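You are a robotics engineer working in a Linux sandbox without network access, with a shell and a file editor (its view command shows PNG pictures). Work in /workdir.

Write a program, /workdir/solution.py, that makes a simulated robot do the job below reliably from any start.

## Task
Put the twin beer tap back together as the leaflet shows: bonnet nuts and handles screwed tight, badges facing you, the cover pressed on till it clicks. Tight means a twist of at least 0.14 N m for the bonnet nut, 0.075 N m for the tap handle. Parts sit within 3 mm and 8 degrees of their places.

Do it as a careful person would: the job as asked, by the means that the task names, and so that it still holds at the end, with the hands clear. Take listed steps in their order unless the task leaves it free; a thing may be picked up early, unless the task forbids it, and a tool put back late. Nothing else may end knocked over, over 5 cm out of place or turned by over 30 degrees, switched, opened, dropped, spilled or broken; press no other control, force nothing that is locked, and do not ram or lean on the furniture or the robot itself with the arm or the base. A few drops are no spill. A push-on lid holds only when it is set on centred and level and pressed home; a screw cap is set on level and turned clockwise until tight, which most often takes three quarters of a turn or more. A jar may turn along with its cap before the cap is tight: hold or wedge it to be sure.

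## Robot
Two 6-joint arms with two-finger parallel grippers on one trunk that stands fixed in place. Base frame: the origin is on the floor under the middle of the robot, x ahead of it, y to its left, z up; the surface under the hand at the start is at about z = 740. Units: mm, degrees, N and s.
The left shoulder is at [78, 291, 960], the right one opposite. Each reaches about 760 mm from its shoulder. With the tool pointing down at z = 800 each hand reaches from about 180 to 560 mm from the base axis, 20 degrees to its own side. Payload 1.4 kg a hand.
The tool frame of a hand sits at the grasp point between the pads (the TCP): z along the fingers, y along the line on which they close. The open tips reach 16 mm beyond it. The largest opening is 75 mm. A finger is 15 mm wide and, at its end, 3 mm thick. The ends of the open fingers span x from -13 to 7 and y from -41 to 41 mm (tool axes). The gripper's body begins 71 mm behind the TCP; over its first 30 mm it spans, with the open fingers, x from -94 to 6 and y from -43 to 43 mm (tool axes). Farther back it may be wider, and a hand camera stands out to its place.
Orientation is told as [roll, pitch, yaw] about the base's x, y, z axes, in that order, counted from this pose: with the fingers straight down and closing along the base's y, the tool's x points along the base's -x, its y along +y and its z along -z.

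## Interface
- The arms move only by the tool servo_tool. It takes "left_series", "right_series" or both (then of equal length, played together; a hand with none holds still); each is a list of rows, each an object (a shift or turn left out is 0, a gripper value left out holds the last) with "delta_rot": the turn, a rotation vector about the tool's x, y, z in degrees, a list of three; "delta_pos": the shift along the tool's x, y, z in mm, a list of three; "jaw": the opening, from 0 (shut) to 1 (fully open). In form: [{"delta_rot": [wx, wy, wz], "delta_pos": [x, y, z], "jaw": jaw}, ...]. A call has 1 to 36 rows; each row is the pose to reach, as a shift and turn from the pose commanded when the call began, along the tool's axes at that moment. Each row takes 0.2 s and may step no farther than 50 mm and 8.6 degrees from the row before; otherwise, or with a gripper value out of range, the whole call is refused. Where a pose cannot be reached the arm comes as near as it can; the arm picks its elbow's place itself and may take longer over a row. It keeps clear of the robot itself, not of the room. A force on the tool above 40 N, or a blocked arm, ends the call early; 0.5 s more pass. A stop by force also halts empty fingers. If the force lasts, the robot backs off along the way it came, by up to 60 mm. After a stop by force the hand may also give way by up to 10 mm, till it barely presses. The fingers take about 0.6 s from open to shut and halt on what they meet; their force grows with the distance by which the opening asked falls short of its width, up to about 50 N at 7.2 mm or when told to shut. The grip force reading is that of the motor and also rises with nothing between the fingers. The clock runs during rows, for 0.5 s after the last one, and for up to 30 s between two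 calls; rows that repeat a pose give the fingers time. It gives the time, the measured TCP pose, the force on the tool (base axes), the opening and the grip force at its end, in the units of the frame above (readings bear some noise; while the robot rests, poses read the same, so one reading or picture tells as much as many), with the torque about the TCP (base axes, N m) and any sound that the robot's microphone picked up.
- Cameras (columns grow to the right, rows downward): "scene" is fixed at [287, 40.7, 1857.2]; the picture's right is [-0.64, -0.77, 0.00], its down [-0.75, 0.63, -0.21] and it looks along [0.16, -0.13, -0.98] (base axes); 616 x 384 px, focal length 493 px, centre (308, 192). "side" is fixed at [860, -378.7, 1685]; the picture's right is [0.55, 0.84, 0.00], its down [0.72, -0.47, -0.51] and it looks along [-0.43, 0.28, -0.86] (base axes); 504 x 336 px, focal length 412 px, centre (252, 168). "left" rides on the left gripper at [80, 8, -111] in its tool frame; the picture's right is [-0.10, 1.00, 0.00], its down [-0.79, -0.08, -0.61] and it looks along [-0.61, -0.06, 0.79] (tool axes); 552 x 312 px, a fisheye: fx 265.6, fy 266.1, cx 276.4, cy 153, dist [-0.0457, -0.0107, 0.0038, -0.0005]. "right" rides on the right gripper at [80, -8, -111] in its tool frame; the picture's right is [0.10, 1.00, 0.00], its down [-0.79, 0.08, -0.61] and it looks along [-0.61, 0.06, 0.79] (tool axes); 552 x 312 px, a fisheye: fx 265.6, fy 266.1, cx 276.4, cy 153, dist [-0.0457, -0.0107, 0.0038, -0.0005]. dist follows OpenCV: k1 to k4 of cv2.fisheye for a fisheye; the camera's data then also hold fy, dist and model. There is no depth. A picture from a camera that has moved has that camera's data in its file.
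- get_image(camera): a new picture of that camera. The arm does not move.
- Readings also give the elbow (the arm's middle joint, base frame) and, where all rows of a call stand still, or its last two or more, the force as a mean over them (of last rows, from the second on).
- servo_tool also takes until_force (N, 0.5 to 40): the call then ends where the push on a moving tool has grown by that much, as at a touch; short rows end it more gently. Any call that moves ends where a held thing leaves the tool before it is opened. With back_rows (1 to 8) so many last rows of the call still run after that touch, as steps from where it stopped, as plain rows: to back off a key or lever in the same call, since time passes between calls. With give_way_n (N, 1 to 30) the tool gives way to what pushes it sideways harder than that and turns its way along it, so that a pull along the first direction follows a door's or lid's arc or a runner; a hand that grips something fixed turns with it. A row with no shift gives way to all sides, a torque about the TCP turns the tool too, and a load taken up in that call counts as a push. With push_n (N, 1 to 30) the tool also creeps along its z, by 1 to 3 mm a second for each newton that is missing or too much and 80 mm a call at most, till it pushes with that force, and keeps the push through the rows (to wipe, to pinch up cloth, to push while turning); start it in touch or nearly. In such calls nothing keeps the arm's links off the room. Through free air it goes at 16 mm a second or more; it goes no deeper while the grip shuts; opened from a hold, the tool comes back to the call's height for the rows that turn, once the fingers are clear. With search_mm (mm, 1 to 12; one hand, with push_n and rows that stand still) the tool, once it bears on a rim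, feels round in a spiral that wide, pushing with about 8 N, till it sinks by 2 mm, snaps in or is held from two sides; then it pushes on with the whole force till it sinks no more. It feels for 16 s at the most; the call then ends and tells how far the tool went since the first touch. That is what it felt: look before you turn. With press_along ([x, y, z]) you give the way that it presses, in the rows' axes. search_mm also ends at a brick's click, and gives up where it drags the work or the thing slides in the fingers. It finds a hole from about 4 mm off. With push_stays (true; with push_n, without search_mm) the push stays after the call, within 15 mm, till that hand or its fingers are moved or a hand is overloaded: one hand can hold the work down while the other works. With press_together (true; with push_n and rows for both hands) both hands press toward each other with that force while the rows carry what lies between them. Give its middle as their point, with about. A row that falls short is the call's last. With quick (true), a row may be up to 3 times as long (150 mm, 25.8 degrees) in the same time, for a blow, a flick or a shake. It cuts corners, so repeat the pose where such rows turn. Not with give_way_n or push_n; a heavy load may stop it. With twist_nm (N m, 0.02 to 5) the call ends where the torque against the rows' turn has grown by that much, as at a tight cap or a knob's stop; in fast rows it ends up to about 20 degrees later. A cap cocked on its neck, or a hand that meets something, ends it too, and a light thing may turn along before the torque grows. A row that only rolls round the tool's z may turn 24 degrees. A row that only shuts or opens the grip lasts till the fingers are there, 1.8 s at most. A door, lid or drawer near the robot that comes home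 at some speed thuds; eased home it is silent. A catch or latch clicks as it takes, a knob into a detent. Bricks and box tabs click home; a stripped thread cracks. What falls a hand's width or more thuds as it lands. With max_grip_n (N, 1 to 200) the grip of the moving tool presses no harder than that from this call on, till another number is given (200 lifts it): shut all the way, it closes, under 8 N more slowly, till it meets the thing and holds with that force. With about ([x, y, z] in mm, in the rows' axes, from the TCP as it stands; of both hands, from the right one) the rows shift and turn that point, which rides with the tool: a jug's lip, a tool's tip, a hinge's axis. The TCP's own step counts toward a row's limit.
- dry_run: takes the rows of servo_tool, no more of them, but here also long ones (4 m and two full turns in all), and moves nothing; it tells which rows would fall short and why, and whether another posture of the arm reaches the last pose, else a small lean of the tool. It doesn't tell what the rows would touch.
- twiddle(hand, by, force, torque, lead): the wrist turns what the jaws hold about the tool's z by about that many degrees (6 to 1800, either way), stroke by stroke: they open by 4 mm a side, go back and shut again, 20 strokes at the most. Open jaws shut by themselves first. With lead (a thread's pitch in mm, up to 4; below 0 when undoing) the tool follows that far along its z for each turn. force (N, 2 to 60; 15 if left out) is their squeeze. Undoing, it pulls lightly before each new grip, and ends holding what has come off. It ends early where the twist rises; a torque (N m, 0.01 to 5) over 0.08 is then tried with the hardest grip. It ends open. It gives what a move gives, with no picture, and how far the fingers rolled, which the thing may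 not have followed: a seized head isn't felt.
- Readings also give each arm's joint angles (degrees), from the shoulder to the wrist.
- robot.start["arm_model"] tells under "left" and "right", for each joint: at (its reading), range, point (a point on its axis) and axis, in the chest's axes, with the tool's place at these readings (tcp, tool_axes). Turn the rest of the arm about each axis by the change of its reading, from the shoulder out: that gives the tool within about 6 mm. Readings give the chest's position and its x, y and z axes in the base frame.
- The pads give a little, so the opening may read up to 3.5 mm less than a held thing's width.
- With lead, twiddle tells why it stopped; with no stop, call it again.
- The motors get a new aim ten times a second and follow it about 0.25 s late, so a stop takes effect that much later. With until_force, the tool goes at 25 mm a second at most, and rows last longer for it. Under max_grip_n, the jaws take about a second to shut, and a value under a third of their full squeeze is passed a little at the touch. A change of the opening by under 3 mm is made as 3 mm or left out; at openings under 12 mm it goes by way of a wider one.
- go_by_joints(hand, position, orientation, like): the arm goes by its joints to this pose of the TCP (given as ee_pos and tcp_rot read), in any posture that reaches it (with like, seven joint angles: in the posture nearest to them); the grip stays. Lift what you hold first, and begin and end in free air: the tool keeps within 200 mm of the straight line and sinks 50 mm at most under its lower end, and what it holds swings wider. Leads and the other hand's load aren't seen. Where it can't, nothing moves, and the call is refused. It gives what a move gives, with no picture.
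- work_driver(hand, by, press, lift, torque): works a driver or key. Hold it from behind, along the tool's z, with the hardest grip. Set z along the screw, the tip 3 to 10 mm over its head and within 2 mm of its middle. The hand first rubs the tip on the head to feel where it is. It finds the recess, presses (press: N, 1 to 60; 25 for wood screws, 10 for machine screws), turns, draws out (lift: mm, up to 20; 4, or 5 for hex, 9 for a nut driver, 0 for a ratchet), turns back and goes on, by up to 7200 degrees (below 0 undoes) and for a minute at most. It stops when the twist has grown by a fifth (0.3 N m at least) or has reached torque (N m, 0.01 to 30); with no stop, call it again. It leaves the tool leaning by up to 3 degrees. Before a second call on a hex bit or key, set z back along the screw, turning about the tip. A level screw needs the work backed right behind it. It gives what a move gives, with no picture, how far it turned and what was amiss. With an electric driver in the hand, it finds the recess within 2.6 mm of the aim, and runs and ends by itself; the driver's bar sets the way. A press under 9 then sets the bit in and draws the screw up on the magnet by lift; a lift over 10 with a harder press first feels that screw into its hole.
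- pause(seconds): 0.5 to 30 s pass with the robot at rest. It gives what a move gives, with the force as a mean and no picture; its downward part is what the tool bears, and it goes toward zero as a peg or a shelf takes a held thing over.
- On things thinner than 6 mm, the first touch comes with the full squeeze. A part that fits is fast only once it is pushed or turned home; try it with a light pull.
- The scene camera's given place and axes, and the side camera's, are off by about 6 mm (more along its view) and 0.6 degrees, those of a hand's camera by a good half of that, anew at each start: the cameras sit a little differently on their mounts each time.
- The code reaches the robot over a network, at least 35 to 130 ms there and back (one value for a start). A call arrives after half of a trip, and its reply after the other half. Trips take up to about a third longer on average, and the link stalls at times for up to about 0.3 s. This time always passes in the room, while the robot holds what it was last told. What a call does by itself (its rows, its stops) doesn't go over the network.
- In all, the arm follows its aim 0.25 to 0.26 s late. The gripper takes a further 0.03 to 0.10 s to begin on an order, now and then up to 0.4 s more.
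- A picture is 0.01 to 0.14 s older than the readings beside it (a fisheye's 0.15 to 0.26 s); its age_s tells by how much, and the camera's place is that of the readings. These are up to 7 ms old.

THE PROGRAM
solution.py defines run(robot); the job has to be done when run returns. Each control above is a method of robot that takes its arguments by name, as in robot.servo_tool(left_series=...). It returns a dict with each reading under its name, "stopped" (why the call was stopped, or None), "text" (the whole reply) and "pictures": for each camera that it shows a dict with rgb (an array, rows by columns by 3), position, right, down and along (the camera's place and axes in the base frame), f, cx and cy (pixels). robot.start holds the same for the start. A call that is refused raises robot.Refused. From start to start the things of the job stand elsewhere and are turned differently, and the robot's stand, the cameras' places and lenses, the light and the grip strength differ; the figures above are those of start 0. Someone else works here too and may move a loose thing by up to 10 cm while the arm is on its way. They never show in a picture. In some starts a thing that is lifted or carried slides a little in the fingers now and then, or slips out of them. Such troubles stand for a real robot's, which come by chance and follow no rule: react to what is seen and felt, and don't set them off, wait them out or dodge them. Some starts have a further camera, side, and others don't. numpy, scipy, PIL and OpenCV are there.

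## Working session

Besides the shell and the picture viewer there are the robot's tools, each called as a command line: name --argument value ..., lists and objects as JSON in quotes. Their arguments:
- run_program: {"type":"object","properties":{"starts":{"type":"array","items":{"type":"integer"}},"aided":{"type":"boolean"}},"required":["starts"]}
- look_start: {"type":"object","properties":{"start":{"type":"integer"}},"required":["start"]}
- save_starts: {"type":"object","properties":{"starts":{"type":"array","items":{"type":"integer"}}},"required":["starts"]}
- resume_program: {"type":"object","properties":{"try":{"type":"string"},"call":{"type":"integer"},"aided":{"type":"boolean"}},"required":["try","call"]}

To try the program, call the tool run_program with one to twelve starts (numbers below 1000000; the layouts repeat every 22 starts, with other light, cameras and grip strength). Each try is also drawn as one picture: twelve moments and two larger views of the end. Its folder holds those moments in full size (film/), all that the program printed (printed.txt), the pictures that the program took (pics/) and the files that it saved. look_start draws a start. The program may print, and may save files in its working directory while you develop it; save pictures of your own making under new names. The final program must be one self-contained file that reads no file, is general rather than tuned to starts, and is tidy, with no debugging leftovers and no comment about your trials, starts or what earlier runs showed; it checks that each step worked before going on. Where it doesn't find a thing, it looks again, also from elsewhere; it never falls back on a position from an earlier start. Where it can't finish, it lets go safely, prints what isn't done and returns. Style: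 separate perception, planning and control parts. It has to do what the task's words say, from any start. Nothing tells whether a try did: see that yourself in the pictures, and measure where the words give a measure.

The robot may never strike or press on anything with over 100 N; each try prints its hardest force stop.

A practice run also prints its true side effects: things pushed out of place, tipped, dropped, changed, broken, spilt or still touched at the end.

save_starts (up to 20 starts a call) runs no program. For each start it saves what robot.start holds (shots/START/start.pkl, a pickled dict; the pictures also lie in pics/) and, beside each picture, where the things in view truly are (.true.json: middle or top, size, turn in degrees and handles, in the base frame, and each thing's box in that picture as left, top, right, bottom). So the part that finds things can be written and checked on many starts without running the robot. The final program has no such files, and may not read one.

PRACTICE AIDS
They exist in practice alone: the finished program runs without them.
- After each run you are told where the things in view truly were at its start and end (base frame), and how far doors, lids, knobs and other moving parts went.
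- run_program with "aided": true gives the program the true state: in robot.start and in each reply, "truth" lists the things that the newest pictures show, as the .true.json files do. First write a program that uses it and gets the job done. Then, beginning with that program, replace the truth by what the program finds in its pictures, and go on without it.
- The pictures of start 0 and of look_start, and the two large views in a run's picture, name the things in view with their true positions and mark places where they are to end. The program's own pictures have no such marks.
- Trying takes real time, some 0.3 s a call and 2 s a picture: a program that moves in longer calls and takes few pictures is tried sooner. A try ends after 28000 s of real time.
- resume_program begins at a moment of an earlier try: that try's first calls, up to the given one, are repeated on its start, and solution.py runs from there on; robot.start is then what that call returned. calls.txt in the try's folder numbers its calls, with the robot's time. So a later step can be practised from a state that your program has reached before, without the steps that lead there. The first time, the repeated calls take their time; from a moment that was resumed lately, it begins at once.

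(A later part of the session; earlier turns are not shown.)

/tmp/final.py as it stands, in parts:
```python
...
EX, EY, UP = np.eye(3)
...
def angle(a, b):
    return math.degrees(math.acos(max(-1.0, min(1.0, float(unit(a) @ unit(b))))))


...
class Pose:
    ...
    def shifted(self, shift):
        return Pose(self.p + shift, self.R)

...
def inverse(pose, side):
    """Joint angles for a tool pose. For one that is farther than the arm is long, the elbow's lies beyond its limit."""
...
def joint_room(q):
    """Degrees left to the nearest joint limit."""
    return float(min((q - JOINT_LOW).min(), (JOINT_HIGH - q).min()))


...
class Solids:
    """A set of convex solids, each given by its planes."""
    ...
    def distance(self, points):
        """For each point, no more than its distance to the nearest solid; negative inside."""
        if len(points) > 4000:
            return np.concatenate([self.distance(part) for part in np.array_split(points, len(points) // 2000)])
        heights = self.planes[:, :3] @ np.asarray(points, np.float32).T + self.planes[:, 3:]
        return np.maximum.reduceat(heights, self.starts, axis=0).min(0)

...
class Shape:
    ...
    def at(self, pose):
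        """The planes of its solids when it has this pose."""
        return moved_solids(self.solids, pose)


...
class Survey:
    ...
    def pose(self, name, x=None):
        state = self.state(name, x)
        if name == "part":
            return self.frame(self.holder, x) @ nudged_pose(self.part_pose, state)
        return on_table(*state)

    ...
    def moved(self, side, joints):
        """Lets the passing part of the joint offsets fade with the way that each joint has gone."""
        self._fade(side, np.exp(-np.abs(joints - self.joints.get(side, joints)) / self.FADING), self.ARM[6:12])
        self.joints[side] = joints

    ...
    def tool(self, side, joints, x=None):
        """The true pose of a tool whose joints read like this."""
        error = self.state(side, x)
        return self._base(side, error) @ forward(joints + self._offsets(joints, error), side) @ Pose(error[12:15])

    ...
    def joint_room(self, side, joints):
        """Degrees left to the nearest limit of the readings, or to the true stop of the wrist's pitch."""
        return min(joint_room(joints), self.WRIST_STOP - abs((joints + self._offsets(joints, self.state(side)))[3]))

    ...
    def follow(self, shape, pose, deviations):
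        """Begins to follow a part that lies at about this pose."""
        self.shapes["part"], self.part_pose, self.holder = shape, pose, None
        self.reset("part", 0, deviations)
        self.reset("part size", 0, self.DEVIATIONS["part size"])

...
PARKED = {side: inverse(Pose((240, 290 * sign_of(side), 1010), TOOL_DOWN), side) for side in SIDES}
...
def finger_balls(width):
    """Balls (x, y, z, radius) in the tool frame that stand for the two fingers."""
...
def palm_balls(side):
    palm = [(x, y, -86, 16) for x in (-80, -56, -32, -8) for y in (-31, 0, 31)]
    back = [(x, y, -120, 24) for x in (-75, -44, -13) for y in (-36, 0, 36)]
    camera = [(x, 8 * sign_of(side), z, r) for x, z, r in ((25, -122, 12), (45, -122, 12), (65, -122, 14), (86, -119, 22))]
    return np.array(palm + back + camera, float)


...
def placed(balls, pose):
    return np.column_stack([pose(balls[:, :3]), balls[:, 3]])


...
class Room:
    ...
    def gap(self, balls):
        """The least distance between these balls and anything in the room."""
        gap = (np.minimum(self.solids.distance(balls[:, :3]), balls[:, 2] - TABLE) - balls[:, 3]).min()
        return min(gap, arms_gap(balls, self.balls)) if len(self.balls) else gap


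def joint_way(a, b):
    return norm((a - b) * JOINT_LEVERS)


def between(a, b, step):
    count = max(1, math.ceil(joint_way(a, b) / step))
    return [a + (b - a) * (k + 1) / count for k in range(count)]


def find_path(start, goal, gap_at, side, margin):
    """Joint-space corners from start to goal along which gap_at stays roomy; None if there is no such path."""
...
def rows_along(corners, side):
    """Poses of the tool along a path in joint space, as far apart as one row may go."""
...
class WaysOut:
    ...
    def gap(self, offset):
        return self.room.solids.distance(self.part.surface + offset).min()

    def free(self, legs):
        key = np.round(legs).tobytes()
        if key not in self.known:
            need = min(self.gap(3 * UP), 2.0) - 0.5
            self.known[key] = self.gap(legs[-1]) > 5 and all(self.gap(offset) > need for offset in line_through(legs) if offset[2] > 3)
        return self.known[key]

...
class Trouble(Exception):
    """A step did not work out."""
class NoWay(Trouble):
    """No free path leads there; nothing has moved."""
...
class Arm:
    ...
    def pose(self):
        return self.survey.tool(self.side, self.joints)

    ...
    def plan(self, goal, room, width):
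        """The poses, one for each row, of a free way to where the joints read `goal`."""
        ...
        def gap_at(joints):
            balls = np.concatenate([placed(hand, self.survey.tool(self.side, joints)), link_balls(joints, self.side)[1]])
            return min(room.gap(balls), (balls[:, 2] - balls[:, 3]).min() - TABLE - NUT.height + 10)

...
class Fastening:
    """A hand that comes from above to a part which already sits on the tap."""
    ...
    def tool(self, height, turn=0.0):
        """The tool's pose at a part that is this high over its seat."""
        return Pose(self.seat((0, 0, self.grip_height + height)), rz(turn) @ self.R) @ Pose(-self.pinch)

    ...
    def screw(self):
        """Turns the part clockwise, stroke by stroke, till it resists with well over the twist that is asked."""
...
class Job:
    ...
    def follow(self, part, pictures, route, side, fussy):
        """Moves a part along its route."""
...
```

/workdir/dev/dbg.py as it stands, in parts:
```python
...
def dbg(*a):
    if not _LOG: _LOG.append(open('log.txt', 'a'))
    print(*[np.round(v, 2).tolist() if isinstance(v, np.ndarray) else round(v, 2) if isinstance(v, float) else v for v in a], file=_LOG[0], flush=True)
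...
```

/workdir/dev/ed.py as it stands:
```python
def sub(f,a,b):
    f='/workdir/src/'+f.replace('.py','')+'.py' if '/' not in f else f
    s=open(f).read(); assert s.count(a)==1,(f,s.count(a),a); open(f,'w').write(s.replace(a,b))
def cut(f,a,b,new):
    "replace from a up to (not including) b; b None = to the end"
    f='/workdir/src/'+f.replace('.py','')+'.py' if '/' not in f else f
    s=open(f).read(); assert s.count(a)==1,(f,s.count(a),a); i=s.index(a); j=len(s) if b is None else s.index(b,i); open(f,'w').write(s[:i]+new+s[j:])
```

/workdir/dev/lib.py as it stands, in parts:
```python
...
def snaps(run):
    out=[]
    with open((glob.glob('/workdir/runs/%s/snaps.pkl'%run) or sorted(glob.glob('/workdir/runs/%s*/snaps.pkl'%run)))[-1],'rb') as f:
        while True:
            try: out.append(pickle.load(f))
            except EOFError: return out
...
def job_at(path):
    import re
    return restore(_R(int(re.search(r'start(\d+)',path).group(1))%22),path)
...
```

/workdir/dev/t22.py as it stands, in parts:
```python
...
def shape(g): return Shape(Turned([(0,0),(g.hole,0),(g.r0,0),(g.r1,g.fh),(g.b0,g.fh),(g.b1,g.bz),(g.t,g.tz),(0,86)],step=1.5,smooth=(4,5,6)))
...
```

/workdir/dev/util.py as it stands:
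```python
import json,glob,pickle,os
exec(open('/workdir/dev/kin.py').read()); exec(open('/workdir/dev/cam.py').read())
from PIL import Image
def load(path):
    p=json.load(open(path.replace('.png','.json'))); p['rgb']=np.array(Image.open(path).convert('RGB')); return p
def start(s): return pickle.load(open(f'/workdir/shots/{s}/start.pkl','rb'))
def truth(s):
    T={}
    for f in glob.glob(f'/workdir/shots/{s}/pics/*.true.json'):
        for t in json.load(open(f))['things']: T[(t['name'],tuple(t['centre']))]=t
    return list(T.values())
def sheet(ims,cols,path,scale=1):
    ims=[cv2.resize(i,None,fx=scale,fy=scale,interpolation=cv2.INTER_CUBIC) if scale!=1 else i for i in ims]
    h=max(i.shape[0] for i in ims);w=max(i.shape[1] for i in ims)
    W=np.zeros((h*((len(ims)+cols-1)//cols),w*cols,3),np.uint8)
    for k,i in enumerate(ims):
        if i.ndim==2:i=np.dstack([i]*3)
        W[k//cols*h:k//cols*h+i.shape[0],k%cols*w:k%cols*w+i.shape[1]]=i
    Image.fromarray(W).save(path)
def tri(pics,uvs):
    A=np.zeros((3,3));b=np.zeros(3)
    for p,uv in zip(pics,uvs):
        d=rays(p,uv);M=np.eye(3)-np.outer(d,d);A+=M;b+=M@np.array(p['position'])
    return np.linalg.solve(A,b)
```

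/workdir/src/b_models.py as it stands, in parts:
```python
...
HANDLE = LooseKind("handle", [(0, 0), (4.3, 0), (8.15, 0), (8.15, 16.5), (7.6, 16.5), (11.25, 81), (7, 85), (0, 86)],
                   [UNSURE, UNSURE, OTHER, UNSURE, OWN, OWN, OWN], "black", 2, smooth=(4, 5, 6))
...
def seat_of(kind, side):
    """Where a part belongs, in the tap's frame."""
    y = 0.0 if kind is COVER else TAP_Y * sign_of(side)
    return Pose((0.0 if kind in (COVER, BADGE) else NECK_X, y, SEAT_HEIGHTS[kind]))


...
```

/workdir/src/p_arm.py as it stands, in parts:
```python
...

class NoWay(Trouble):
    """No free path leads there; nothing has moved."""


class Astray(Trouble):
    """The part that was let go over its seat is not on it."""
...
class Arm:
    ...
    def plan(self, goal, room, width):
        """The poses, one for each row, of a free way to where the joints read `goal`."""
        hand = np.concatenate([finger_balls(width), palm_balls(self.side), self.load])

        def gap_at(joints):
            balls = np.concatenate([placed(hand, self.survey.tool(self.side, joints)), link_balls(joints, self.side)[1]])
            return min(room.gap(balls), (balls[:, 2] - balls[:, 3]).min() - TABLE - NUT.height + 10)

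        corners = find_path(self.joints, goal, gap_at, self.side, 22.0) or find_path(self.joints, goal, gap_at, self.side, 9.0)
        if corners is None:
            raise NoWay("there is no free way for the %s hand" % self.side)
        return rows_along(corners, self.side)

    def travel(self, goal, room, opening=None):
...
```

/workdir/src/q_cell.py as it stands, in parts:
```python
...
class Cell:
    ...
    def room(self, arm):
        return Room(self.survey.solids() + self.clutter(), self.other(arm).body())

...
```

```bash
cd /workdir; cat src/s_fasten.py; sed -n '/^def find_path/,/^def rows_along/p' src/m_paths.py;  sed -n '/^def rows_along/,/^def [a-q]/p' src/m_paths.py | head -30
```

```text
# ----------------------------------------------------------------------------
# Control: pressing and screwing
# ----------------------------------------------------------------------------

class Fastening:
    """A hand that comes from above to a part which already sits on the tap."""

    def __init__(self, cell, kind, side):
        self.cell, self.survey, self.kind, self.side = cell, cell.survey, kind, side
        self.arm = self.R = self.pinch = self.grip_height = self.sweep = None

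    @property
    def seat(self):
        return self.survey.pose("tap") @ seat_of(self.kind, self.side)

    def tool(self, height, turn=0.0):
        """The tool's pose at a part that is this high over its seat."""
        return Pose(self.seat((0, 0, self.grip_height + height)), rz(turn) @ self.R) @ Pose(-self.pinch)

    def look(self):
        picture = self.cell.picture(self.arm.side)
        fits = self.survey.improve(picture, self.survey.known + ["part"], self.cell.clutter())
        snap(picture, self.survey, fits, self.kind)  # DBG
        rep(self)  # DBG

    def come(self, grip_height, pinch, opening, sweeps):
        """Chooses the hand, its pose and the width of its strokes, and brings it to just above the part."""
        cell, survey = self.cell, self.survey
        self.grip_height, self.pinch = grip_height, pinch
        room, place = cell.room_to_plan(), self.seat((0, 0, grip_height))
        options = [(cost + 0.4 * rank, tool, arm, sweep) for rank, sweep in enumerate(sweeps) for arm in cell.usable
                   for cost, tool in [Reach(survey, arm.side, room).from_above(place, pinch, opening, sweep)]]
        cost, tool, self.arm, self.sweep = min(options, key=first)
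        dbg("from above", cost, self.arm.side, self.sweep, tool and angle(tool.axis, -UP))  # DBG
        if cost == np.inf:
            raise Hopeless("no hand can come to the %s from above" % self.kind.name)
        self.R = tool.R
        cell.park(cell.other(self.arm))
        cell.setbacks.append((self.arm.side, tool))
        room = Room(survey.solids() + cell.clutter() + self.kind.shape.at(survey.pose("part")), cell.other(self.arm).body())
        self.arm.travel(self.arm.joints_for(self.tool(45, self.sweep / 2)), room, opening)
        for height in (40, 15):
            self.arm.move(self.tool(height, self.sweep / 2))
            self.look()

    def press(self):
        """Presses on the part with shut fingertips till it clicks."""
        self.come(self.kind.height, np.array([1.0, 0.0, FINGER_TIP]), 0, [0])
        arm = self.arm
        for spot in (np.zeros(3), *(9 * circle(3))):
            arm.move(self.tool(7).shifted(spot), within=1.2)
            arm.glide(self.tool(0).shifted(spot), step=2)
            top, clicked = self.seat((0, 0, self.grip_height)) + spot, False
            for force in (4, 8, 12, 16, 20, 24, 28, 32):
                aim = arm.aim_for(self.tool(0).shifted(spot), -force * UP, top)
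                stopped = arm.send([arm.aim.toward(aim, share) for share in (0.4, 0.8, 1.0)])
                clicked = arm.heard("snap") or arm.heard("click")
                if clicked or stopped:
                    break
            arm.glide(self.tool(0).shifted(spot), step=6)
            arm.glide(self.tool(20).shifted(spot))
            self.survey.strained(arm.side, 1)
            if clicked:
                return
        raise Trouble("the %s did not click" % self.kind.name)

    def arc(self, start, end, height, sink=0.0):
        shares = np.linspace(0, 1, math.ceil(abs(end - start) / 7) + 1)
        return [self.arm.aim_for(self.tool(height - sink * share, start + share * (end - start))) for share in shares]

    @property
    def turn(self):
        """How far the tool stands turned from the middle of its stroke."""
        return turn_of(self.arm.pose.R @ self.R.T)[2]

    def screw(self):
        """Turns the part clockwise, stroke by stroke, till it resists with well over the twist that is asked."""
        grip_height, width, force = (21, 33.0, 30) if self.kind is NUT else (70, 22.5, 24)
        opening = width + 12
        self.come(grip_height, DEEP_PINCH, opening, (120, 90, 60, 36))
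        arm, half = self.arm, self.sweep / 2
        turned, running, tight = 0.0, [], False
        arm.move(self.tool(THREAD_LENGTH, half), within=1.5)
        while not tight and turned < 2200:
            height = max(0.0, THREAD_LENGTH - THREAD_PITCH * turned / 360)
            arm.grip(0, force)
            if abs(arm.width - width) > 3:
                break
            stopped = arm.send(self.arc(half, -half, height, 1.5), twist_nm=0.2)
            turned += half - self.turn
            usual = np.median(running) if len(running) > 2 else 0.08
            running.append(arm.torque[2])
            dbg("STROKE", turned, arm.torque[2], arm.width, bool(stopped))  # DBG
            if stopped or arm.torque[2] > usual + 0.12:
                trials = 1 if turned > 0.85 * 360 * THREAD_LENGTH / THREAD_PITCH else 2
                tight = all(self.resists(height, opening, force, usual + 0.15) for _ in range(trials))
            self.go_back(half, height, opening)
            if len(running) % 3 == 0:
                self.survey.loosen("part", [0.3, 0.3, 1.5, 1, 1, 1])
                self.look()
        arm.withdraw(self.tool(0, half), 45 * UP)
        if not tight:
            raise Trouble("the %s did not come tight" % self.kind.name)

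    def go_back(self, end, height, opening):
        start = self.turn
        self.arm.grip(opening)
        self.arm.send(self.arc(start, end, height))

    def resists(self, height, opening, force, torque):
        """Takes a new grip and turns in short steps; tells whether the part held against this torque."""
        arm, half = self.arm, self.sweep / 2
        self.go_back(half, height, opening)
        arm.grip(0, force)
        felt = []
        for start in np.arange(half, max(-half, half - 54), -9.0):
            arm.send(self.arc(start, start - 9, height))
            felt.append(arm.torque[2])
            if len(felt) > 2 and min(felt[-2:]) > torque:
                break
        dbg("RESISTS", np.array(felt), torque)  # DBG
        if max(felt) > torque and self.kind is HANDLE:
            arm.send(self.arc(self.turn, self.turn + LEVER_PLAY, height))
        return max(felt) > torque
def find_path(start, goal, gap_at, side, margin):
    """Joint-space corners from start to goal along which gap_at stays roomy; None if there is no such path."""
    ends = [(joints, gap_at(joints)) for joints in (start, goal)]

    def clear(joints):
        need = min([margin] + [gap - 2 + margin / 150 * joint_way(joints, end) for end, gap in ends])
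        return gap_at(joints) >= need

    nodes, random = [start, goal], np.random.default_rng(0)
    for end in (start, goal):
        pose = forward(end, side)
        inward = unit((shoulder(side) - pose.p) * [1, 1, 0])
        nodes += [inverse(pose.shifted(UP * up + inward * back), side)
                  for up, back in ((40, 0), (90, 0), (150, 0), (60, 60), (120, 100), (200, 100), (0, 100))]
    nodes += [start + random.uniform() * (goal - start) + random.normal(0, 1, 6) * [12, 20, 15, 20, 10, 10]
              - [0, 15, 0, 0, 0, 0] for _ in range(40)]
    nodes = nodes[:2] + [joints for joints in nodes[2:] if joint_room(joints) > 3 and clear(joints)]
    cost = np.array([[joint_way(a, b) + 30 for b in nodes] for a in nodes])
    checked = set()
    for _ in range(150):
        route, before = [1], dijkstra(cost, indices=0, return_predecessors=True)[1]
        while route[0] > 0:
            route.insert(0, before[route[0]])
        if route[0] < 0:
            return None
        for a, b in zip(route, route[1:]):
            if (a, b) not in checked and not all(map(clear, between(nodes[a], nodes[b], 20))):
                cost[a, b] = cost[b, a] = np.inf
                break
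            checked.add((a, b))
        else:
            return [nodes[k] for k in route]
    return None


def rows_along(corners, side):
def rows_along(corners, side):
    """Poses of the tool along a path in joint space, as far apart as one row may go."""
    rows = [(forward(corners[0], side), corners[0])]
    for a, b in zip(corners, corners[1:]):
        steps = [(forward(joints, side), joints) for joints in between(a, b, 5)]
        for step, (pose, joints) in zip(steps, steps[1:]):
            last, last_joints = rows[-1]
            if norm(pose.p - last.p) > 40 or norm(turn_of(pose.R @ last.R.T)) > 7.5 or np.abs(joints - last_joints).max() > 8:
                rows.append(step)
        rows.append(steps[-1])
    return [pose for pose, _ in rows[1:]]


def viewpoints(survey, side, room, target, wish, blockers, earlier):
    """A few (cost, joint readings) at which a hand's camera sees a point beyond the fingertips.

    The best are near the wished (turn, lean, distance), have no blockers in the way, and differ from the earlier pictures.
    """
    mount, bearing = survey.mounts[side], heading(target - shoulder(side))
    sight, points, rated = mount.R @ rx(14) @ UP, target + 3 * UP + 10 * circle(6), []
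    for change in itertools.product(range(-120, 121, 20), range(-50, 41, 10), (0, 70, 160)):
        turn, lean, distance = np.add(wish, change)
        R = leaning(bearing + turn, lean)
        eye = target - distance * R @ sight
        joints = survey.joints_for(side, Pose(eye - R @ mount.p, R))
        if survey.joint_room(side, joints) >= 3 and joints[2] > 30:
            hidden = blockers.hide(points, eye).sum()
            likeness = sum(max(0.0, 1 - angle(eye - target, picture.camera.p - target) / 25) for picture in earlier)
            cost = np.abs(change) @ [1 / 40, 1 / 20, 1 / 100] + 1.5 * hidden + 4 * likeness + max(0.0, angle(eye - target, UP) - 60) / 5
            rated += [(cost, joints)] * bool(hidden < 5)
```

```bash
cd /workdir; grep -n "CHECKPOINT" runs/068_start38/log.txt | tail -4; grep -n "force\|stopped" runs/068_start38/calls.txt | cut -c1-300 | head -5; sed -n 1,3p runs/068_start38/calls.txt | cut -c1-300; sed -n '/^class Room/,/^def find_path/p' src/m_paths.py; grep -n "def joint_way" -A6 src/*.py | cut -d- -f3-
```

```text
1184:CHECKPOINT 3 call 631 real 929 cpu 127 rss 450
1347:CHECKPOINT 2 call 730 real 1079 cpu 144 rss 450
1421:CHECKPOINT 1 call 763 real 1120 cpu 155 rss 450
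1507:CHECKPOINT 0 call 803 real 1164 cpu 166 rss 450
1 0.1 s get_image
2 0.1 s get_image
3 1.8 s servo_tool
class Room:
    """Everything that one hand has to keep clear of, and the (hand, tool pose) at which things went wrong before."""

    def __init__(self, solids, balls=np.zeros((0, 4)), setbacks=()):
        self.solids, self.balls, self.setbacks = Solids(list(solids) + stand(16)), balls, setbacks

    def gap(self, balls):
        """The least distance between these balls and anything in the room."""
        gap = (np.minimum(self.solids.distance(balls[:, :3]), balls[:, 2] - TABLE) - balls[:, 3]).min()
        return min(gap, arms_gap(balls, self.balls)) if len(self.balls) else gap


def joint_way(a, b):
    return norm((a - b) * JOINT_LEVERS)


def between(a, b, step):
    count = max(1, math.ceil(joint_way(a, b) / step))
    return [a + (b - a) * (k + 1) / count for k in range(count)]


def find_path(start, goal, gap_at, side, margin):
src/m_paths.py:70:def joint_way(a, b):
    return norm((a - b) * JOINT_LEVERS)


def between(a, b, step):
    count = max(1, math.ceil(joint_way(a, b) / step))
    return [a + (b - a) * (k + 1) / count for k in range(count)]
```

```bash
cd /workdir; cat > /tmp/c.py <<'E'
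from lib import *
J=job_at('068_start38/cp_3.pkl');C=J.cell;S=C.survey
sn=[s for s in snaps('068_start38') if s['no']==137][0];A=C.arms['right'];A.joints=sn['pic']['joints'];A.width=30.6;S.moved('right',A.joints)
C.arms['left'].joints=PARKED['left']
C.parts=[p for p in C.parts if p.kind is not HANDLE]
S.follow(HANDLE.shape,(S.pose('tap')@seat_of(HANDLE,'right')).shifted(5*UP),[1]*6)
H=Solids(HANDLE.shape.at(S.pose('part')));print(S.pose('part').p,A.pose.p)
def travel(goal,room,opening):
    aims=A.plan(goal,room,opening);hand=np.concatenate([finger_balls(opening),palm_balls('right')])
    for k,a in enumerate([A.reading]+aims):
        j=inverse(a,'right') if k else A.joints;t=S.tool('right',j);b=placed(hand,t)
        print(k,t.p.round(),round(angle(t.axis,-UP)),'gap %.1f'%room.gap(b),'handle %.1f'%(H.distance(b[:,:3])-b[:,3]).min(),j.round(),round(joint_way(j,A.joints)))
    raise SystemExit
A.travel=travel;C.park=lambda a:None
Fastening(C,HANDLE,'right').screw()
E
dev/py /tmp/c.py | cut -c1-200; grep -n "JOINT_LEVERS =" src/*.py
```

```text
[ 454.81 -135.47  884.  ] [ 398.98 -154.51  908.58]
from above 1.5258778594674829 right 120 20.000000000314866
0 [ 399. -155.  909.] 82 gap 37.2 handle 37.2 [ 25.   7. 166. -74.  93.   6.] 0
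1 [ 414. -140.  937.] 87 gap 14.2 handle 14.2 [ 25.   5. 162. -74.  91.   6.] 24
2 [ 427. -127.  968.] 91 gap -5.7 handle -5.7 [ 25.   4. 159. -75.  89.   5.] 49
3 [ 437. -115. 1000.] 96 gap 24.6 handle 24.6 [ 25.   3. 155. -75.  87.   5.] 73
4 [ 445. -104. 1033.] 101 gap 53.8 handle 53.8 [ 25.   2. 152. -75.  85.   4.] 98
5 [ 449.  -94. 1068.] 106 gap 46.0 handle 46.0 [ 25.   1. 148. -76.  83.   4.] 122
6 [ 451.  -86. 1103.] 111 gap 28.7 handle 28.7 [ 25.   0. 145. -76.  81.   3.] 146
7 [ 451.  -84. 1110.] 112 gap 27.8 handle 27.8 [ 25.  -0. 144. -76.  80.   3.] 151
8 [ 463.  -76. 1105.] 108 gap 24.6 handle 24.6 [ 26.   0. 140. -68.  80.   2.] 174
9 [ 473.  -70. 1101.] 104 gap 23.1 handle 23.1 [ 26.   0. 136. -61.  80.   1.] 204
10 [ 481.  -63. 1097.] 100 gap 23.4 handle 23.4 [ 26.   1. 132. -53.  79.   0.] 238
11 [ 487.  -58. 1093.] 96 gap 25.5 handle 25.5 [ 26.   1. 129. -45.  79.  -1.] 276
12 [ 491.  -54. 1090.] 91 gap 29.2 handle 29.2 [ 27.   1. 125. -38.  78.  -2.] 316
13 [ 494.  -50. 1088.] 87 gap 34.7 handle 34.7 [ 27.   2. 121. -30.  78.  -3.] 357
14 [ 494.  -48. 1086.] 83 gap 41.7 handle 41.7 [ 27.   2. 117. -22.  78.  -4.] 398
15 [ 493.  -46. 1085.] 79 gap 50.4 handle 50.4 [ 27.   2. 113. -15.  77.  -5.] 441
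16 [ 489.  -45. 1085.] 75 gap 60.6 handle 60.6 [ 27.   3. 109.  -7.  77.  -6.] 483
17 [ 484.  -45. 1085.] 71 gap 72.3 handle 72.3 [ 28.   3. 105.   0.  77.  -7.] 527
18 [ 477.  -46. 1086.] 68 gap 85.4 handle 85.4 [ 28.   3. 101.   8.  76.  -9.] 570
19 [ 469.  -48. 1087.] 64 gap 99.9 handle 99.9 [ 28.   4.  98.  16.  76. -10.] 614
20 [ 459.  -51. 1089.] 60 gap 113.0 handle 115.7 [ 28.   4.  94.  23.  76. -11.] 658
21 [ 447.  -55. 1092.] 56 gap 116.6 handle 126.2 [ 28.   4.  90.  31.  75. -12.] 702
22 [ 433.  -60. 1096.] 52 gap 121.4 handle 123.8 [ 29.   5.  86.  39.  75. -13.] 746
23 [ 424.  -64. 1099.] 49 gap 124.6 handle 124.6 [ 29.   5.  83.  44.  75. -14.] 775
24 [ 434.  -78. 1078.] 43 gap 100.0 handle 100.0 [ 27.  10.  78.  50.  74. -19.] 820
25 [ 443.  -94. 1055.] 36 gap 75.2 handle 75.2 [ 25.  16.  73.  57.  74. -25.] 870
26 [ 449. -110. 1034.] 30 gap 51.1 handle 51.1 [ 23.  22.  68.  64.  74. -31.] 923
27 [ 452. -128. 1014.] 23 gap 28.9 handle 28.9 [ 21.  27.  63.  72.  74. -37.] 978
28 [ 453. -139. 1001.] 20 gap 18.2 handle 18.2 [ 20.  31.  60.  76.  74. -41.] 1015
src/m_paths.py:8:JOINT_LEVERS = np.array([8.0, 8.0, 6.0, 5.0, 4.0, 2.5])
```

```bash
cd /workdir; cat > /tmp/e.py <<'E'
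from ed import *
sub('m_paths','''    def clear(joints):
        need = min([margin] + [gap - 2 + margin / 150 * joint_way(joints, end) for end, gap in ends])
        return gap_at(joints) >= need
''','''    def spare(joints):
        return gap_at(joints) - min([margin] + [gap - 2 + margin / 150 * joint_way(joints, end) for end, gap in ends])

    def clear(a, b):
        """Whether the straight way is free. The less room there is to spare, the shorter the steps that are checked."""
        done, length = 0.0, joint_way(a, b)
        while done < length:
            room = spare(a + (b - a) * done / length)
            if room < 0:
                return False
            done += min(4 + 0.6 * room, 40)
        return True
''')
sub('m_paths','joint_room(joints) > 3 and clear(joints)]','joint_room(joints) > 3 and spare(joints) >= 0]')
sub('m_paths','not all(map(clear, between(nodes[a], nodes[b], 20))):','not clear(nodes[a], nodes[b]):')
sub('m_paths','''def find_path(start, goal, gap_at, side, margin):''','''def find_path(start, goal, gap_at, side, margin, count):''')
sub('m_paths','''for _ in range(40)]''','''for _ in range(count)]''')
sub('m_paths','''    for _ in range(150):
        route''','''    for _ in range(4 * count):
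        route''')
sub('m_paths','''(200, 100), (0, 100))]
''','''(200, 100), (0, 100))]
        nodes += [inverse(pose.shifted(UP * up - pose.axis * 60), side) for up in (0, 100)]
''')
sub('p_arm','''        corners = find_path(self.joints, goal, gap_at, self.side, 22.0) or find_path(self.joints, goal, gap_at, self.side, 9.0)
        if corners is None:
            raise NoWay("there is no free way for the %s hand" % self.side)
        return rows_along(corners, self.side)
''','''        for margin, count in ((22, 40), (18, 120), (9, 40)):
            corners = find_path(self.joints, goal, gap_at, self.side, margin, count)
            if corners:
                margin < 22 and dbg("NARROW", margin)  # DBG
                return rows_along(corners, self.side)
        raise Trouble("there is no free way for the %s hand" % self.side)
''')
sub('p_arm','''class NoWay(Trouble):
    """No free path leads there; nothing has moved."""


''','')
E
dev/py /tmp/e.py; time dev/py /tmp/c.py | cut -c1-100 | head -24; grep -n NoWay src/*
```

```text
[ 454.81 -135.47  884.  ] [ 398.98 -154.51  908.58]
from above 1.5258778594674829 right 120 20.000000000314866
0 [ 399. -155.  909.] 82 gap 37.2 handle 37.2 [ 25.   7. 166. -74.  93.   6.] 0
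1 [ 402. -154.  896.] 77 gap 32.7 handle 34.8 [ 25.   6. 163. -67.  93.   3.] 40
2 [ 403. -155.  885.] 73 gap 26.7 handle 33.5 [ 25.   6. 161. -60.  93.   0.] 80
3 [ 404. -156.  875.] 68 gap 24.9 handle 33.4 [ 25.   5. 159. -52.  92.  -3.] 119
4 [ 403. -157.  866.] 64 gap 26.0 handle 34.6 [ 25.   5. 156. -45.  92.  -6.] 159
5 [ 400. -159.  859.] 60 gap 28.4 handle 36.9 [ 25.   5. 154. -38.  92.  -9.] 199
6 [ 397. -162.  853.] 55 gap 27.4 handle 36.0 [ 25.   4. 151. -31.  91. -12.] 239
7 [ 392. -165.  849.] 51 gap 23.4 handle 33.0 [ 25.   4. 149. -24.  91. -16.] 278
8 [ 387. -168.  846.] 46 gap 22.9 handle 31.8 [ 25.   4. 147. -16.  91. -19.] 318
9 [ 380. -172.  845.] 42 gap 24.8 handle 32.0 [ 25.   3. 144.  -9.  90. -22.] 358
10 [ 373. -177.  846.] 38 gap 28.3 handle 33.7 [ 25.   3. 142.  -2.  90. -25.] 398
11 [ 364. -181.  848.] 33 gap 35.9 handle 36.7 [ 26.   2. 139.   5.  90. -28.] 437
12 [ 355. -186.  851.] 29 gap 41.2 handle 41.2 [ 26.   2. 137.  13.  89. -31.] 477
13 [ 346. -191.  856.] 24 gap 47.0 handle 47.0 [ 26.   2. 134.  20.  89. -34.] 517
14 [ 335. -197.  863.] 20 gap 54.2 handle 54.2 [ 26.   1. 132.  27.  89. -38.] 557
15 [ 324. -202.  870.] 16 gap 62.6 handle 62.6 [ 26.   1. 130.  34.  88. -41.] 596
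16 [ 315. -207.  877.] 12 gap 69.7 handle 69.7 [ 26.   1. 128.  40.  88. -43.] 626
17 [ 336. -187.  898.] 17 gap 49.5 handle 49.5 [ 26.   1. 122.  40.  87. -40.] 639
18 [ 355. -168.  921.] 21 gap 44.5 handle 44.5 [ 27.   2. 117.  41.  85. -36.] 654
19 [ 372. -149.  945.] 26 gap 41.2 handle 41.2 [ 27.   2. 112.  41.  83. -32.] 670
20 [ 386. -131.  971.] 30 gap 31.5 handle 31.5 [ 27.   3. 106.  42.  82. -29.] 687
21 [ 399. -114.  999.] 35 gap 33.2 handle 33.2 [ 28.   3. 101.  42.  80. -25.] 706
real	0m1.952s
user	0m1.829s
sys	0m0.082s
```

```bash
cd /workdir; for s in $(seq 0 21); do ls shots/$s/pics/*side.png >/dev/null 2>&1 || echo -n "$s "; done; echo; for d in runs/06[0-8]_*; do ls $d/pics/*side.png >/dev/null 2>&1 || echo -n "$d "; done; echo; dev/final.sh; cat dev/final.sh; sed -n 1,40p src/a_geometry.py
```

```text
runs/062_start1 runs/067_start29 
2881 /tmp/final.py
unused globals ['wrap']
unused attributes ['count', 'force']
unknown attributes ['Refused', 'as_rotvec', 'equations', 'from_matrix', 'get_image', 'pause', 'servo_tool', 'start']
unused local edges ['eye']
unused local find_leaflet ['support']
unused local calibrate ['fit']
unused local look ['fits']
unused local follow ['side']
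long lines [(425, 138), (1331, 132), (1555, 136), (1588, 132), (1595, 135), (1640, 135), (1651, 137), (1749, 139), (1821, 135), (1874, 131), (1958, 136), (2380, 137), (2463, 132), (2519, 141), (2874, 131)]
#!/bin/bash
# tidy build -> $1 (default /tmp/final.py)
cd /workdir; cat src/[a-z]_*.py | grep -v '# DBG$' | sed '1,/[^ ]/{/^$/d}' > ${1:-/tmp/final.py}; python -m py_compile ${1:-/tmp/final.py} && wc -l ${1:-/tmp/final.py} && python dev/lint.py ${1:-/tmp/final.py}
import itertools
import math
from contextlib import suppress
from functools import cached_property, lru_cache

import cv2
import numpy as np
from scipy.sparse.csgraph import dijkstra
from scipy.spatial import ConvexHull
from scipy.spatial.transform import Rotation

# ----------------------------------------------------------------------------
# Geometry: frames, the arms' kinematics, solids
# ----------------------------------------------------------------------------

EX, EY, UP = np.eye(3)
TOOL_DOWN = np.diag([-1.0, 1.0, -1.0])
SIDES = ("left", "right")


def first(items):
    return items[0]


def unit(v):
    v = np.asarray(v, float)
    return v / (np.linalg.norm(v, axis=-1, keepdims=True) + 1e-12)


def norm(v):
    return float(np.linalg.norm(v))


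def cross(a, b):
    return np.array([a[1] * b[2] - a[2] * b[1], a[2] * b[0] - a[0] * b[2], a[0] * b[1] - a[1] * b[0]])


def rotation(vector):
    """The matrix of a rotation vector given in degrees."""
    return cv2.Rodrigues(np.radians(np.asarray(vector, float)))[0]
```

```bash
cd /workdir; awk 'length>130{print NR": "$0}' /tmp/final.py; grep -n "def wrap" -B2 -A4 src/*.py | cut -c1-150; grep -n "count" src/b_models.py; grep -n "def edges" -A3 src/a_geometry.py | cut -c1-150; grep -n "support" src/d_survey.py | cut -c1-170; grep -n "\.force" src/*.py dev/dbg.py | cut -c1-120
```

```text
425:                                  Turned([(0, 24), (6, 24), (7, 28), (9, 28), (9, 32), (3.5, 32), (3.5, 60), (3.9, 60), (3.9, 71), (3, 72),
1331:         backing = backing + worth * seen[..., 1] * look_up(picture.colour("mat") + picture.colour("wood") + 1 - sight.off_plate, uv)
1555:             cost = np.abs(change) @ [1 / 40, 1 / 20, 1 / 100] + 1.5 * hidden + 4 * likeness + max(0.0, angle(eye - target, UP) - 60) / 5
1588:         return [Grasp(52, leaning(spin, lean), 8, lean / 60, DEEP_PINCH) for spin in range(0, 180, 10) for lean in range(0, 71, 10)]
1595:     height, pinch = {COVER: (9.3, TIP_PINCH), SEAT_RING: (11, TIP_PINCH), FRICTION_RING: (8.3, TIP_PINCH), NUT: (21, DEEP_PINCH)}[kind]
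1640:             self.known[key] = self.gap(legs[-1]) > 5 and all(self.gap(offset) > need for offset in line_through(legs) if offset[2] > 3)
1651:             ways = ([lift * UP, shift + (lift + 0.1 * norm(shift)) * UP, shift + self.rise * UP] for shift in shifts for lift in (4, 12))
1749:         return min(self.arm_gap(tool, joints) - 6, 2 * (self.survey.joint_room(self.side, joints) - 4), 2 * (self.finger_gap(tool, 2) - 1))
1821:         seat, rise = Part(part.kind, survey.pose("tap") @ seat_of(part.kind, side)), ENTRY_HEIGHTS[part.kind] - SEAT_HEIGHTS[part.kind]
1874:             grasped = min((hold.cost for reach in self.reaches for hold in reach.holds(end, GRASPS[self.kind], 45, True).values()),
1958:         hand = placed(np.concatenate([finger_balls(self.width), palm_balls(self.side), self.load]), self.survey.tool(self.side, joints))
2380:         line = [tool] + list(itertools.takewhile(arm.reaches, (tool.shifted(share * shift) for share in (0, *np.linspace(0, 1, 30), 1))))
2463:             keys.append((2, self.station(edge - 4, -pull * share, tilt * max(0, 1.2 * share - 0.2), sway * share * (-1) ** k), 3.0))
2519:                     self.lower({NUT: THREAD_LENGTH - 2, HANDLE: THREAD_LENGTH, FRICTION_RING: 2.0}.get(kind, 0.0), 2.5 + 0.5 * (kind is NUT))
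2874:         print("Not done: %s." % ", ".join(kind.name if kind is COVER else "%s %s" % (side, kind.name) for kind, side in job.steps))
src/a_geometry.py-61-
src/a_geometry.py-62-
src/a_geometry.py:63:def wrap(a):
src/a_geometry.py-64-    return (a + 180.0) % 360.0 - 180.0
src/a_geometry.py-65-
src/a_geometry.py-66-
src/a_geometry.py-67-def heading(v):
64:    def __init__(self, name, profile, looks, colour, count, smooth=(), either_way=False):
67:        self.body, self.colour, self.count, self.either_way = body, colour, count, either_way
211:    def edges(self, eye):
212-        return self.lines
213-
214-
--
236:    def edges(self, eye):
237-        """Points and tangents of the creases and the outline as seen from `eye`."""
238-        if not self.step:
239-            return self.points, self.points
--
304:    def edges(self, eye):
305-        points, tangents = self.shape.edges(self.pose, eye)
306-        return self.pose(points), tangents @ self.pose.R.T
307-
--
320:    def edges(self, pose, eye):
321-        """The edge points and tangents, in the shape's own frame, that it does not hide itself."""
322-        eye = pose.inv(eye)
323-        points, tangents = (np.concatenate(part) for part in zip(*(piece.edges(eye) for piece in self.pieces)))
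63:    x, _, support = fit_edges(
69:    return nudged_pose(given, x), share_of(support)
72:def share_of(support):
73:    return sum(found for found, _ in support) / (sum(whole for _, whole in support) + 1e-6)
231:        fitted, _, support = fit_edges(
235:        dbg("leaflet", place, match, fitted, share_of(support))  # DBG
342:        values, information, support = fit_edges(*problem, prior, (3.0, 2.0, 1.5, 1.2), search_edges(*problem, covariance))
343:        dbg("align", [p.name for p in pictures], np.round(support).tolist(), share_of(support))  # DBG
344:        if share_of(support) > 0.5:
346:        return share_of(support)
349:        """The states that bear on the picture, their best values and information, and each thing's support."""
355:        values, information, support = fit_edges(*problem, np.linalg.inv(covariance), (3, 2, 1.4, 1, 0.8), start)
356:        dbg("improve", picture.name, "doubt %.1f" % doubt, list(names), np.round(support).tolist())  # DBG
357:        return (active, values, information), dict(zip(names, support))
363:        estimate, support = self._fit(picture, names, others)
364:        fits = {name: found / whole for name, (found, whole) in support.items() if whole > 5}
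394:        firm, support = self._fit(picture, ["part"])
395:        found, whole = support.get("part", (0.0, 1.0))
400:            loose, support = self._fit(picture, ["part"])
401:            found_loose, whole_loose = support.get("part", (0.0, 1.0))
src/p_arm.py:39:        self.force = np.array(reply[self.side + "_ft_force"], float)
dev/dbg.py:13:    TRACE.append((arm.side, aims[-1].p, aims[-1].R, arm.joints, arm.reply[arm.side + '_joint angles'], arm
dev/dbg.py:14:    dbg('  send', arm.side[0], len(aims), 'to', arm.pose.p.round(1), 'err', (arm.reading.p - aims[-1].p).r
dev/dbg.py:69:    dbg('T', SNAP[0], K.kind.name[:6], 'H' if S.holder else '-', 'fit %.2f' % LAST[0].get('part', 0), 'off
```

```bash
cd /workdir; grep -n "(self, part, pictures, route, side\|self.follow(" src/t_job.py | cut -c1-120; sed -n 226,238p src/d_survey.py; sed -n '/def off_table/,+3p' src/*.py; grep -n "Grasp(52" -B4 -A10 src/n_grasps.py | cut -c1-170; grep -n "self.known\[key\]" -B6 -A14 src/n_grasps.py | cut -c1-170;  grep -n "arm_gap(tool, joints) - 6" -B3 src/n_grasps.py | cut -c1-170; grep -n "seat, rise = " -B3 -A3 src/n_grasps.py | cut -c1-170; grep -n "grasped = min" -A2 src/n_grasps.py | cut -c1-170
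```

```text
23:    def follow(self, part, pictures, route, side, fussy):
53:                self.follow(part, pictures, route, None, False)
75:        self.follow(part, pictures, route, side, fussy)
        """Looks for the leaflet behind the tap; if it does not show, room is left for one."""
        tap, yaw = self.pose("tap"), self.state("tap")[2]
        place, match = place_on_table(pictures, LEAFLET_LOOK, yaw + np.arange(-30, 31, 10),
                                      lambda places: np.abs(tap.inv(places)[:, :2] - [200, 0]).max(1) < 180)
        edges = LEAFLET_FACE.edges(np.array([-500.0, 0, 500]))
        fitted, _, support = fit_edges(
            lambda x: [picture.camera.inv @ on_table(*x) for picture in pictures],
            lambda _, poses: [Outline(picture, *edges, seen) for picture, seen in zip(pictures, poses)],
            place, information_of([10, 10, 3]), (4, 3, 2, 1.5, 1))
        dbg("leaflet", place, match, fitted, share_of(support))  # DBG
        self.leaflet = (on_table(*fitted) if match > 0.3 else tap @ Pose(120 * EX))(LEAFLET)
        self.furniture["leaflet"] = [hull_planes(self.leaflet)]

24-    if kind is HANDLE:
25-        return [Grasp(height, leaning(0, lean), width, cost)
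26-                for height, width, cost in ((11, 17, 0.0), (32, 18, 0.6), (50, 20.5, 0.9)) for lean in leans if abs(lean) > 45]
27-    if kind is LEVER:
28:        return [Grasp(52, leaning(spin, lean), 8, lean / 60, DEEP_PINCH) for spin in range(0, 180, 10) for lean in range(0, 71, 10)]
29-    if kind is BADGE:
30-        rims = [Grasp(42, rx(roll) @ leaning(0, lean), 50, abs(roll) / 90 + abs(lean) / 90, DEEP_PINCH, (4 * EX, -4 * EX))
31-                for roll in range(-60, 61, 10) for lean in range(-10, 91, 10)]
32-        faces = [Grasp(42, rx(roll) @ leaning(spin, 0), 8, 0.6 + abs(roll) / 120, DEEP_PINCH, (9 * EY, -9 * EY, 9 * UP))
33-                 for roll in range(-90, 91, 10) for spin in (90, -90)]
34-        return rims + faces
35-    height, pinch = {COVER: (9.3, TIP_PINCH), SEAT_RING: (11, TIP_PINCH), FRICTION_RING: (8.3, TIP_PINCH), NUT: (21, DEEP_PINCH)}[kind]
36-    return [Grasp(height, leaning(0, lean), 2 * kind.radius, abs(lean) / 60, pinch) for lean in leans]
37-
38-
74-        return self.room.solids.distance(self.part.surface + offset).min()
75-
76-    def free(self, legs):
77-        key = np.round(legs).tobytes()
78-        if key not in self.known:
79-            need = min(self.gap(3 * UP), 2.0) - 0.5
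80:            self.known[key] = self.gap(legs[-1]) > 5 and all(self.gap(offset) > need for offset in line_through(legs) if offset[2] > 3)
81:        return self.known[key]
82-
83-    def toward(self, back, access):
84-        """Some ways with their costs, the best first. The last resort is the way by which the fingers came."""
85-        if not self.lying or self.free([self.rise * UP]):
86-            yield [self.rise * UP], 0.0
87-        if self.lying:
88-            if self.free([access]):
89-                yield [access], 0.5
90-            shifts = self.SHIFTS[np.argsort(np.linalg.norm(self.SHIFTS, axis=1) / 40 - 3 * unit(self.SHIFTS) @ back)]
91-            ways = ([lift * UP, shift + (lift + 0.1 * norm(shift)) * UP, shift + self.rise * UP] for shift in shifts for lift in (4, 12))
92-            yield from ((legs, 1.0) for legs in itertools.islice(filter(self.free, ways), 5))
93-            yield [access], 6.0
94-
95-
186-    def leeway(self, tool):
187-        """By how much the arm, with its fingers shut, keeps within all its limits; negative if it does not."""
188-        joints = self.survey.joints_for(self.side, tool)
189:        return min(self.arm_gap(tool, joints) - 6, 2 * (self.survey.joint_room(self.side, joints) - 4), 2 * (self.finger_gap(tool, 2) - 1))
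258-    def __init__(self, survey, sides, room, part, side):
259-        self.survey, self.room, self.part, self.kind = survey, room, part, part.kind
260-        self.reaches = [Reach(survey, hand, room) for hand in sides]
261:        seat, rise = Part(part.kind, survey.pose("tap") @ seat_of(part.kind, side)), ENTRY_HEIGHTS[part.kind] - SEAT_HEIGHTS[part.kind]
262-        self.lift = max(45, rise + 15) if part.guided else 45
263-        self.fitting = [reach.holds(seat, GRASPS[part.kind], rise + 15, False, ENTRY_TILTS.get(part.kind, 0.0))
264-                        for reach in self.reaches]
314:            grasped = min((hold.cost for reach in self.reaches for hold in reach.holds(end, GRASPS[self.kind], 45, True).values()),
315-                          default=self.DEAD_END + min(norm(end.middle - shoulder(reach.side)) for reach in self.reaches) / 50)
316-            for reach, picks in zip(self.reaches, touches):
```

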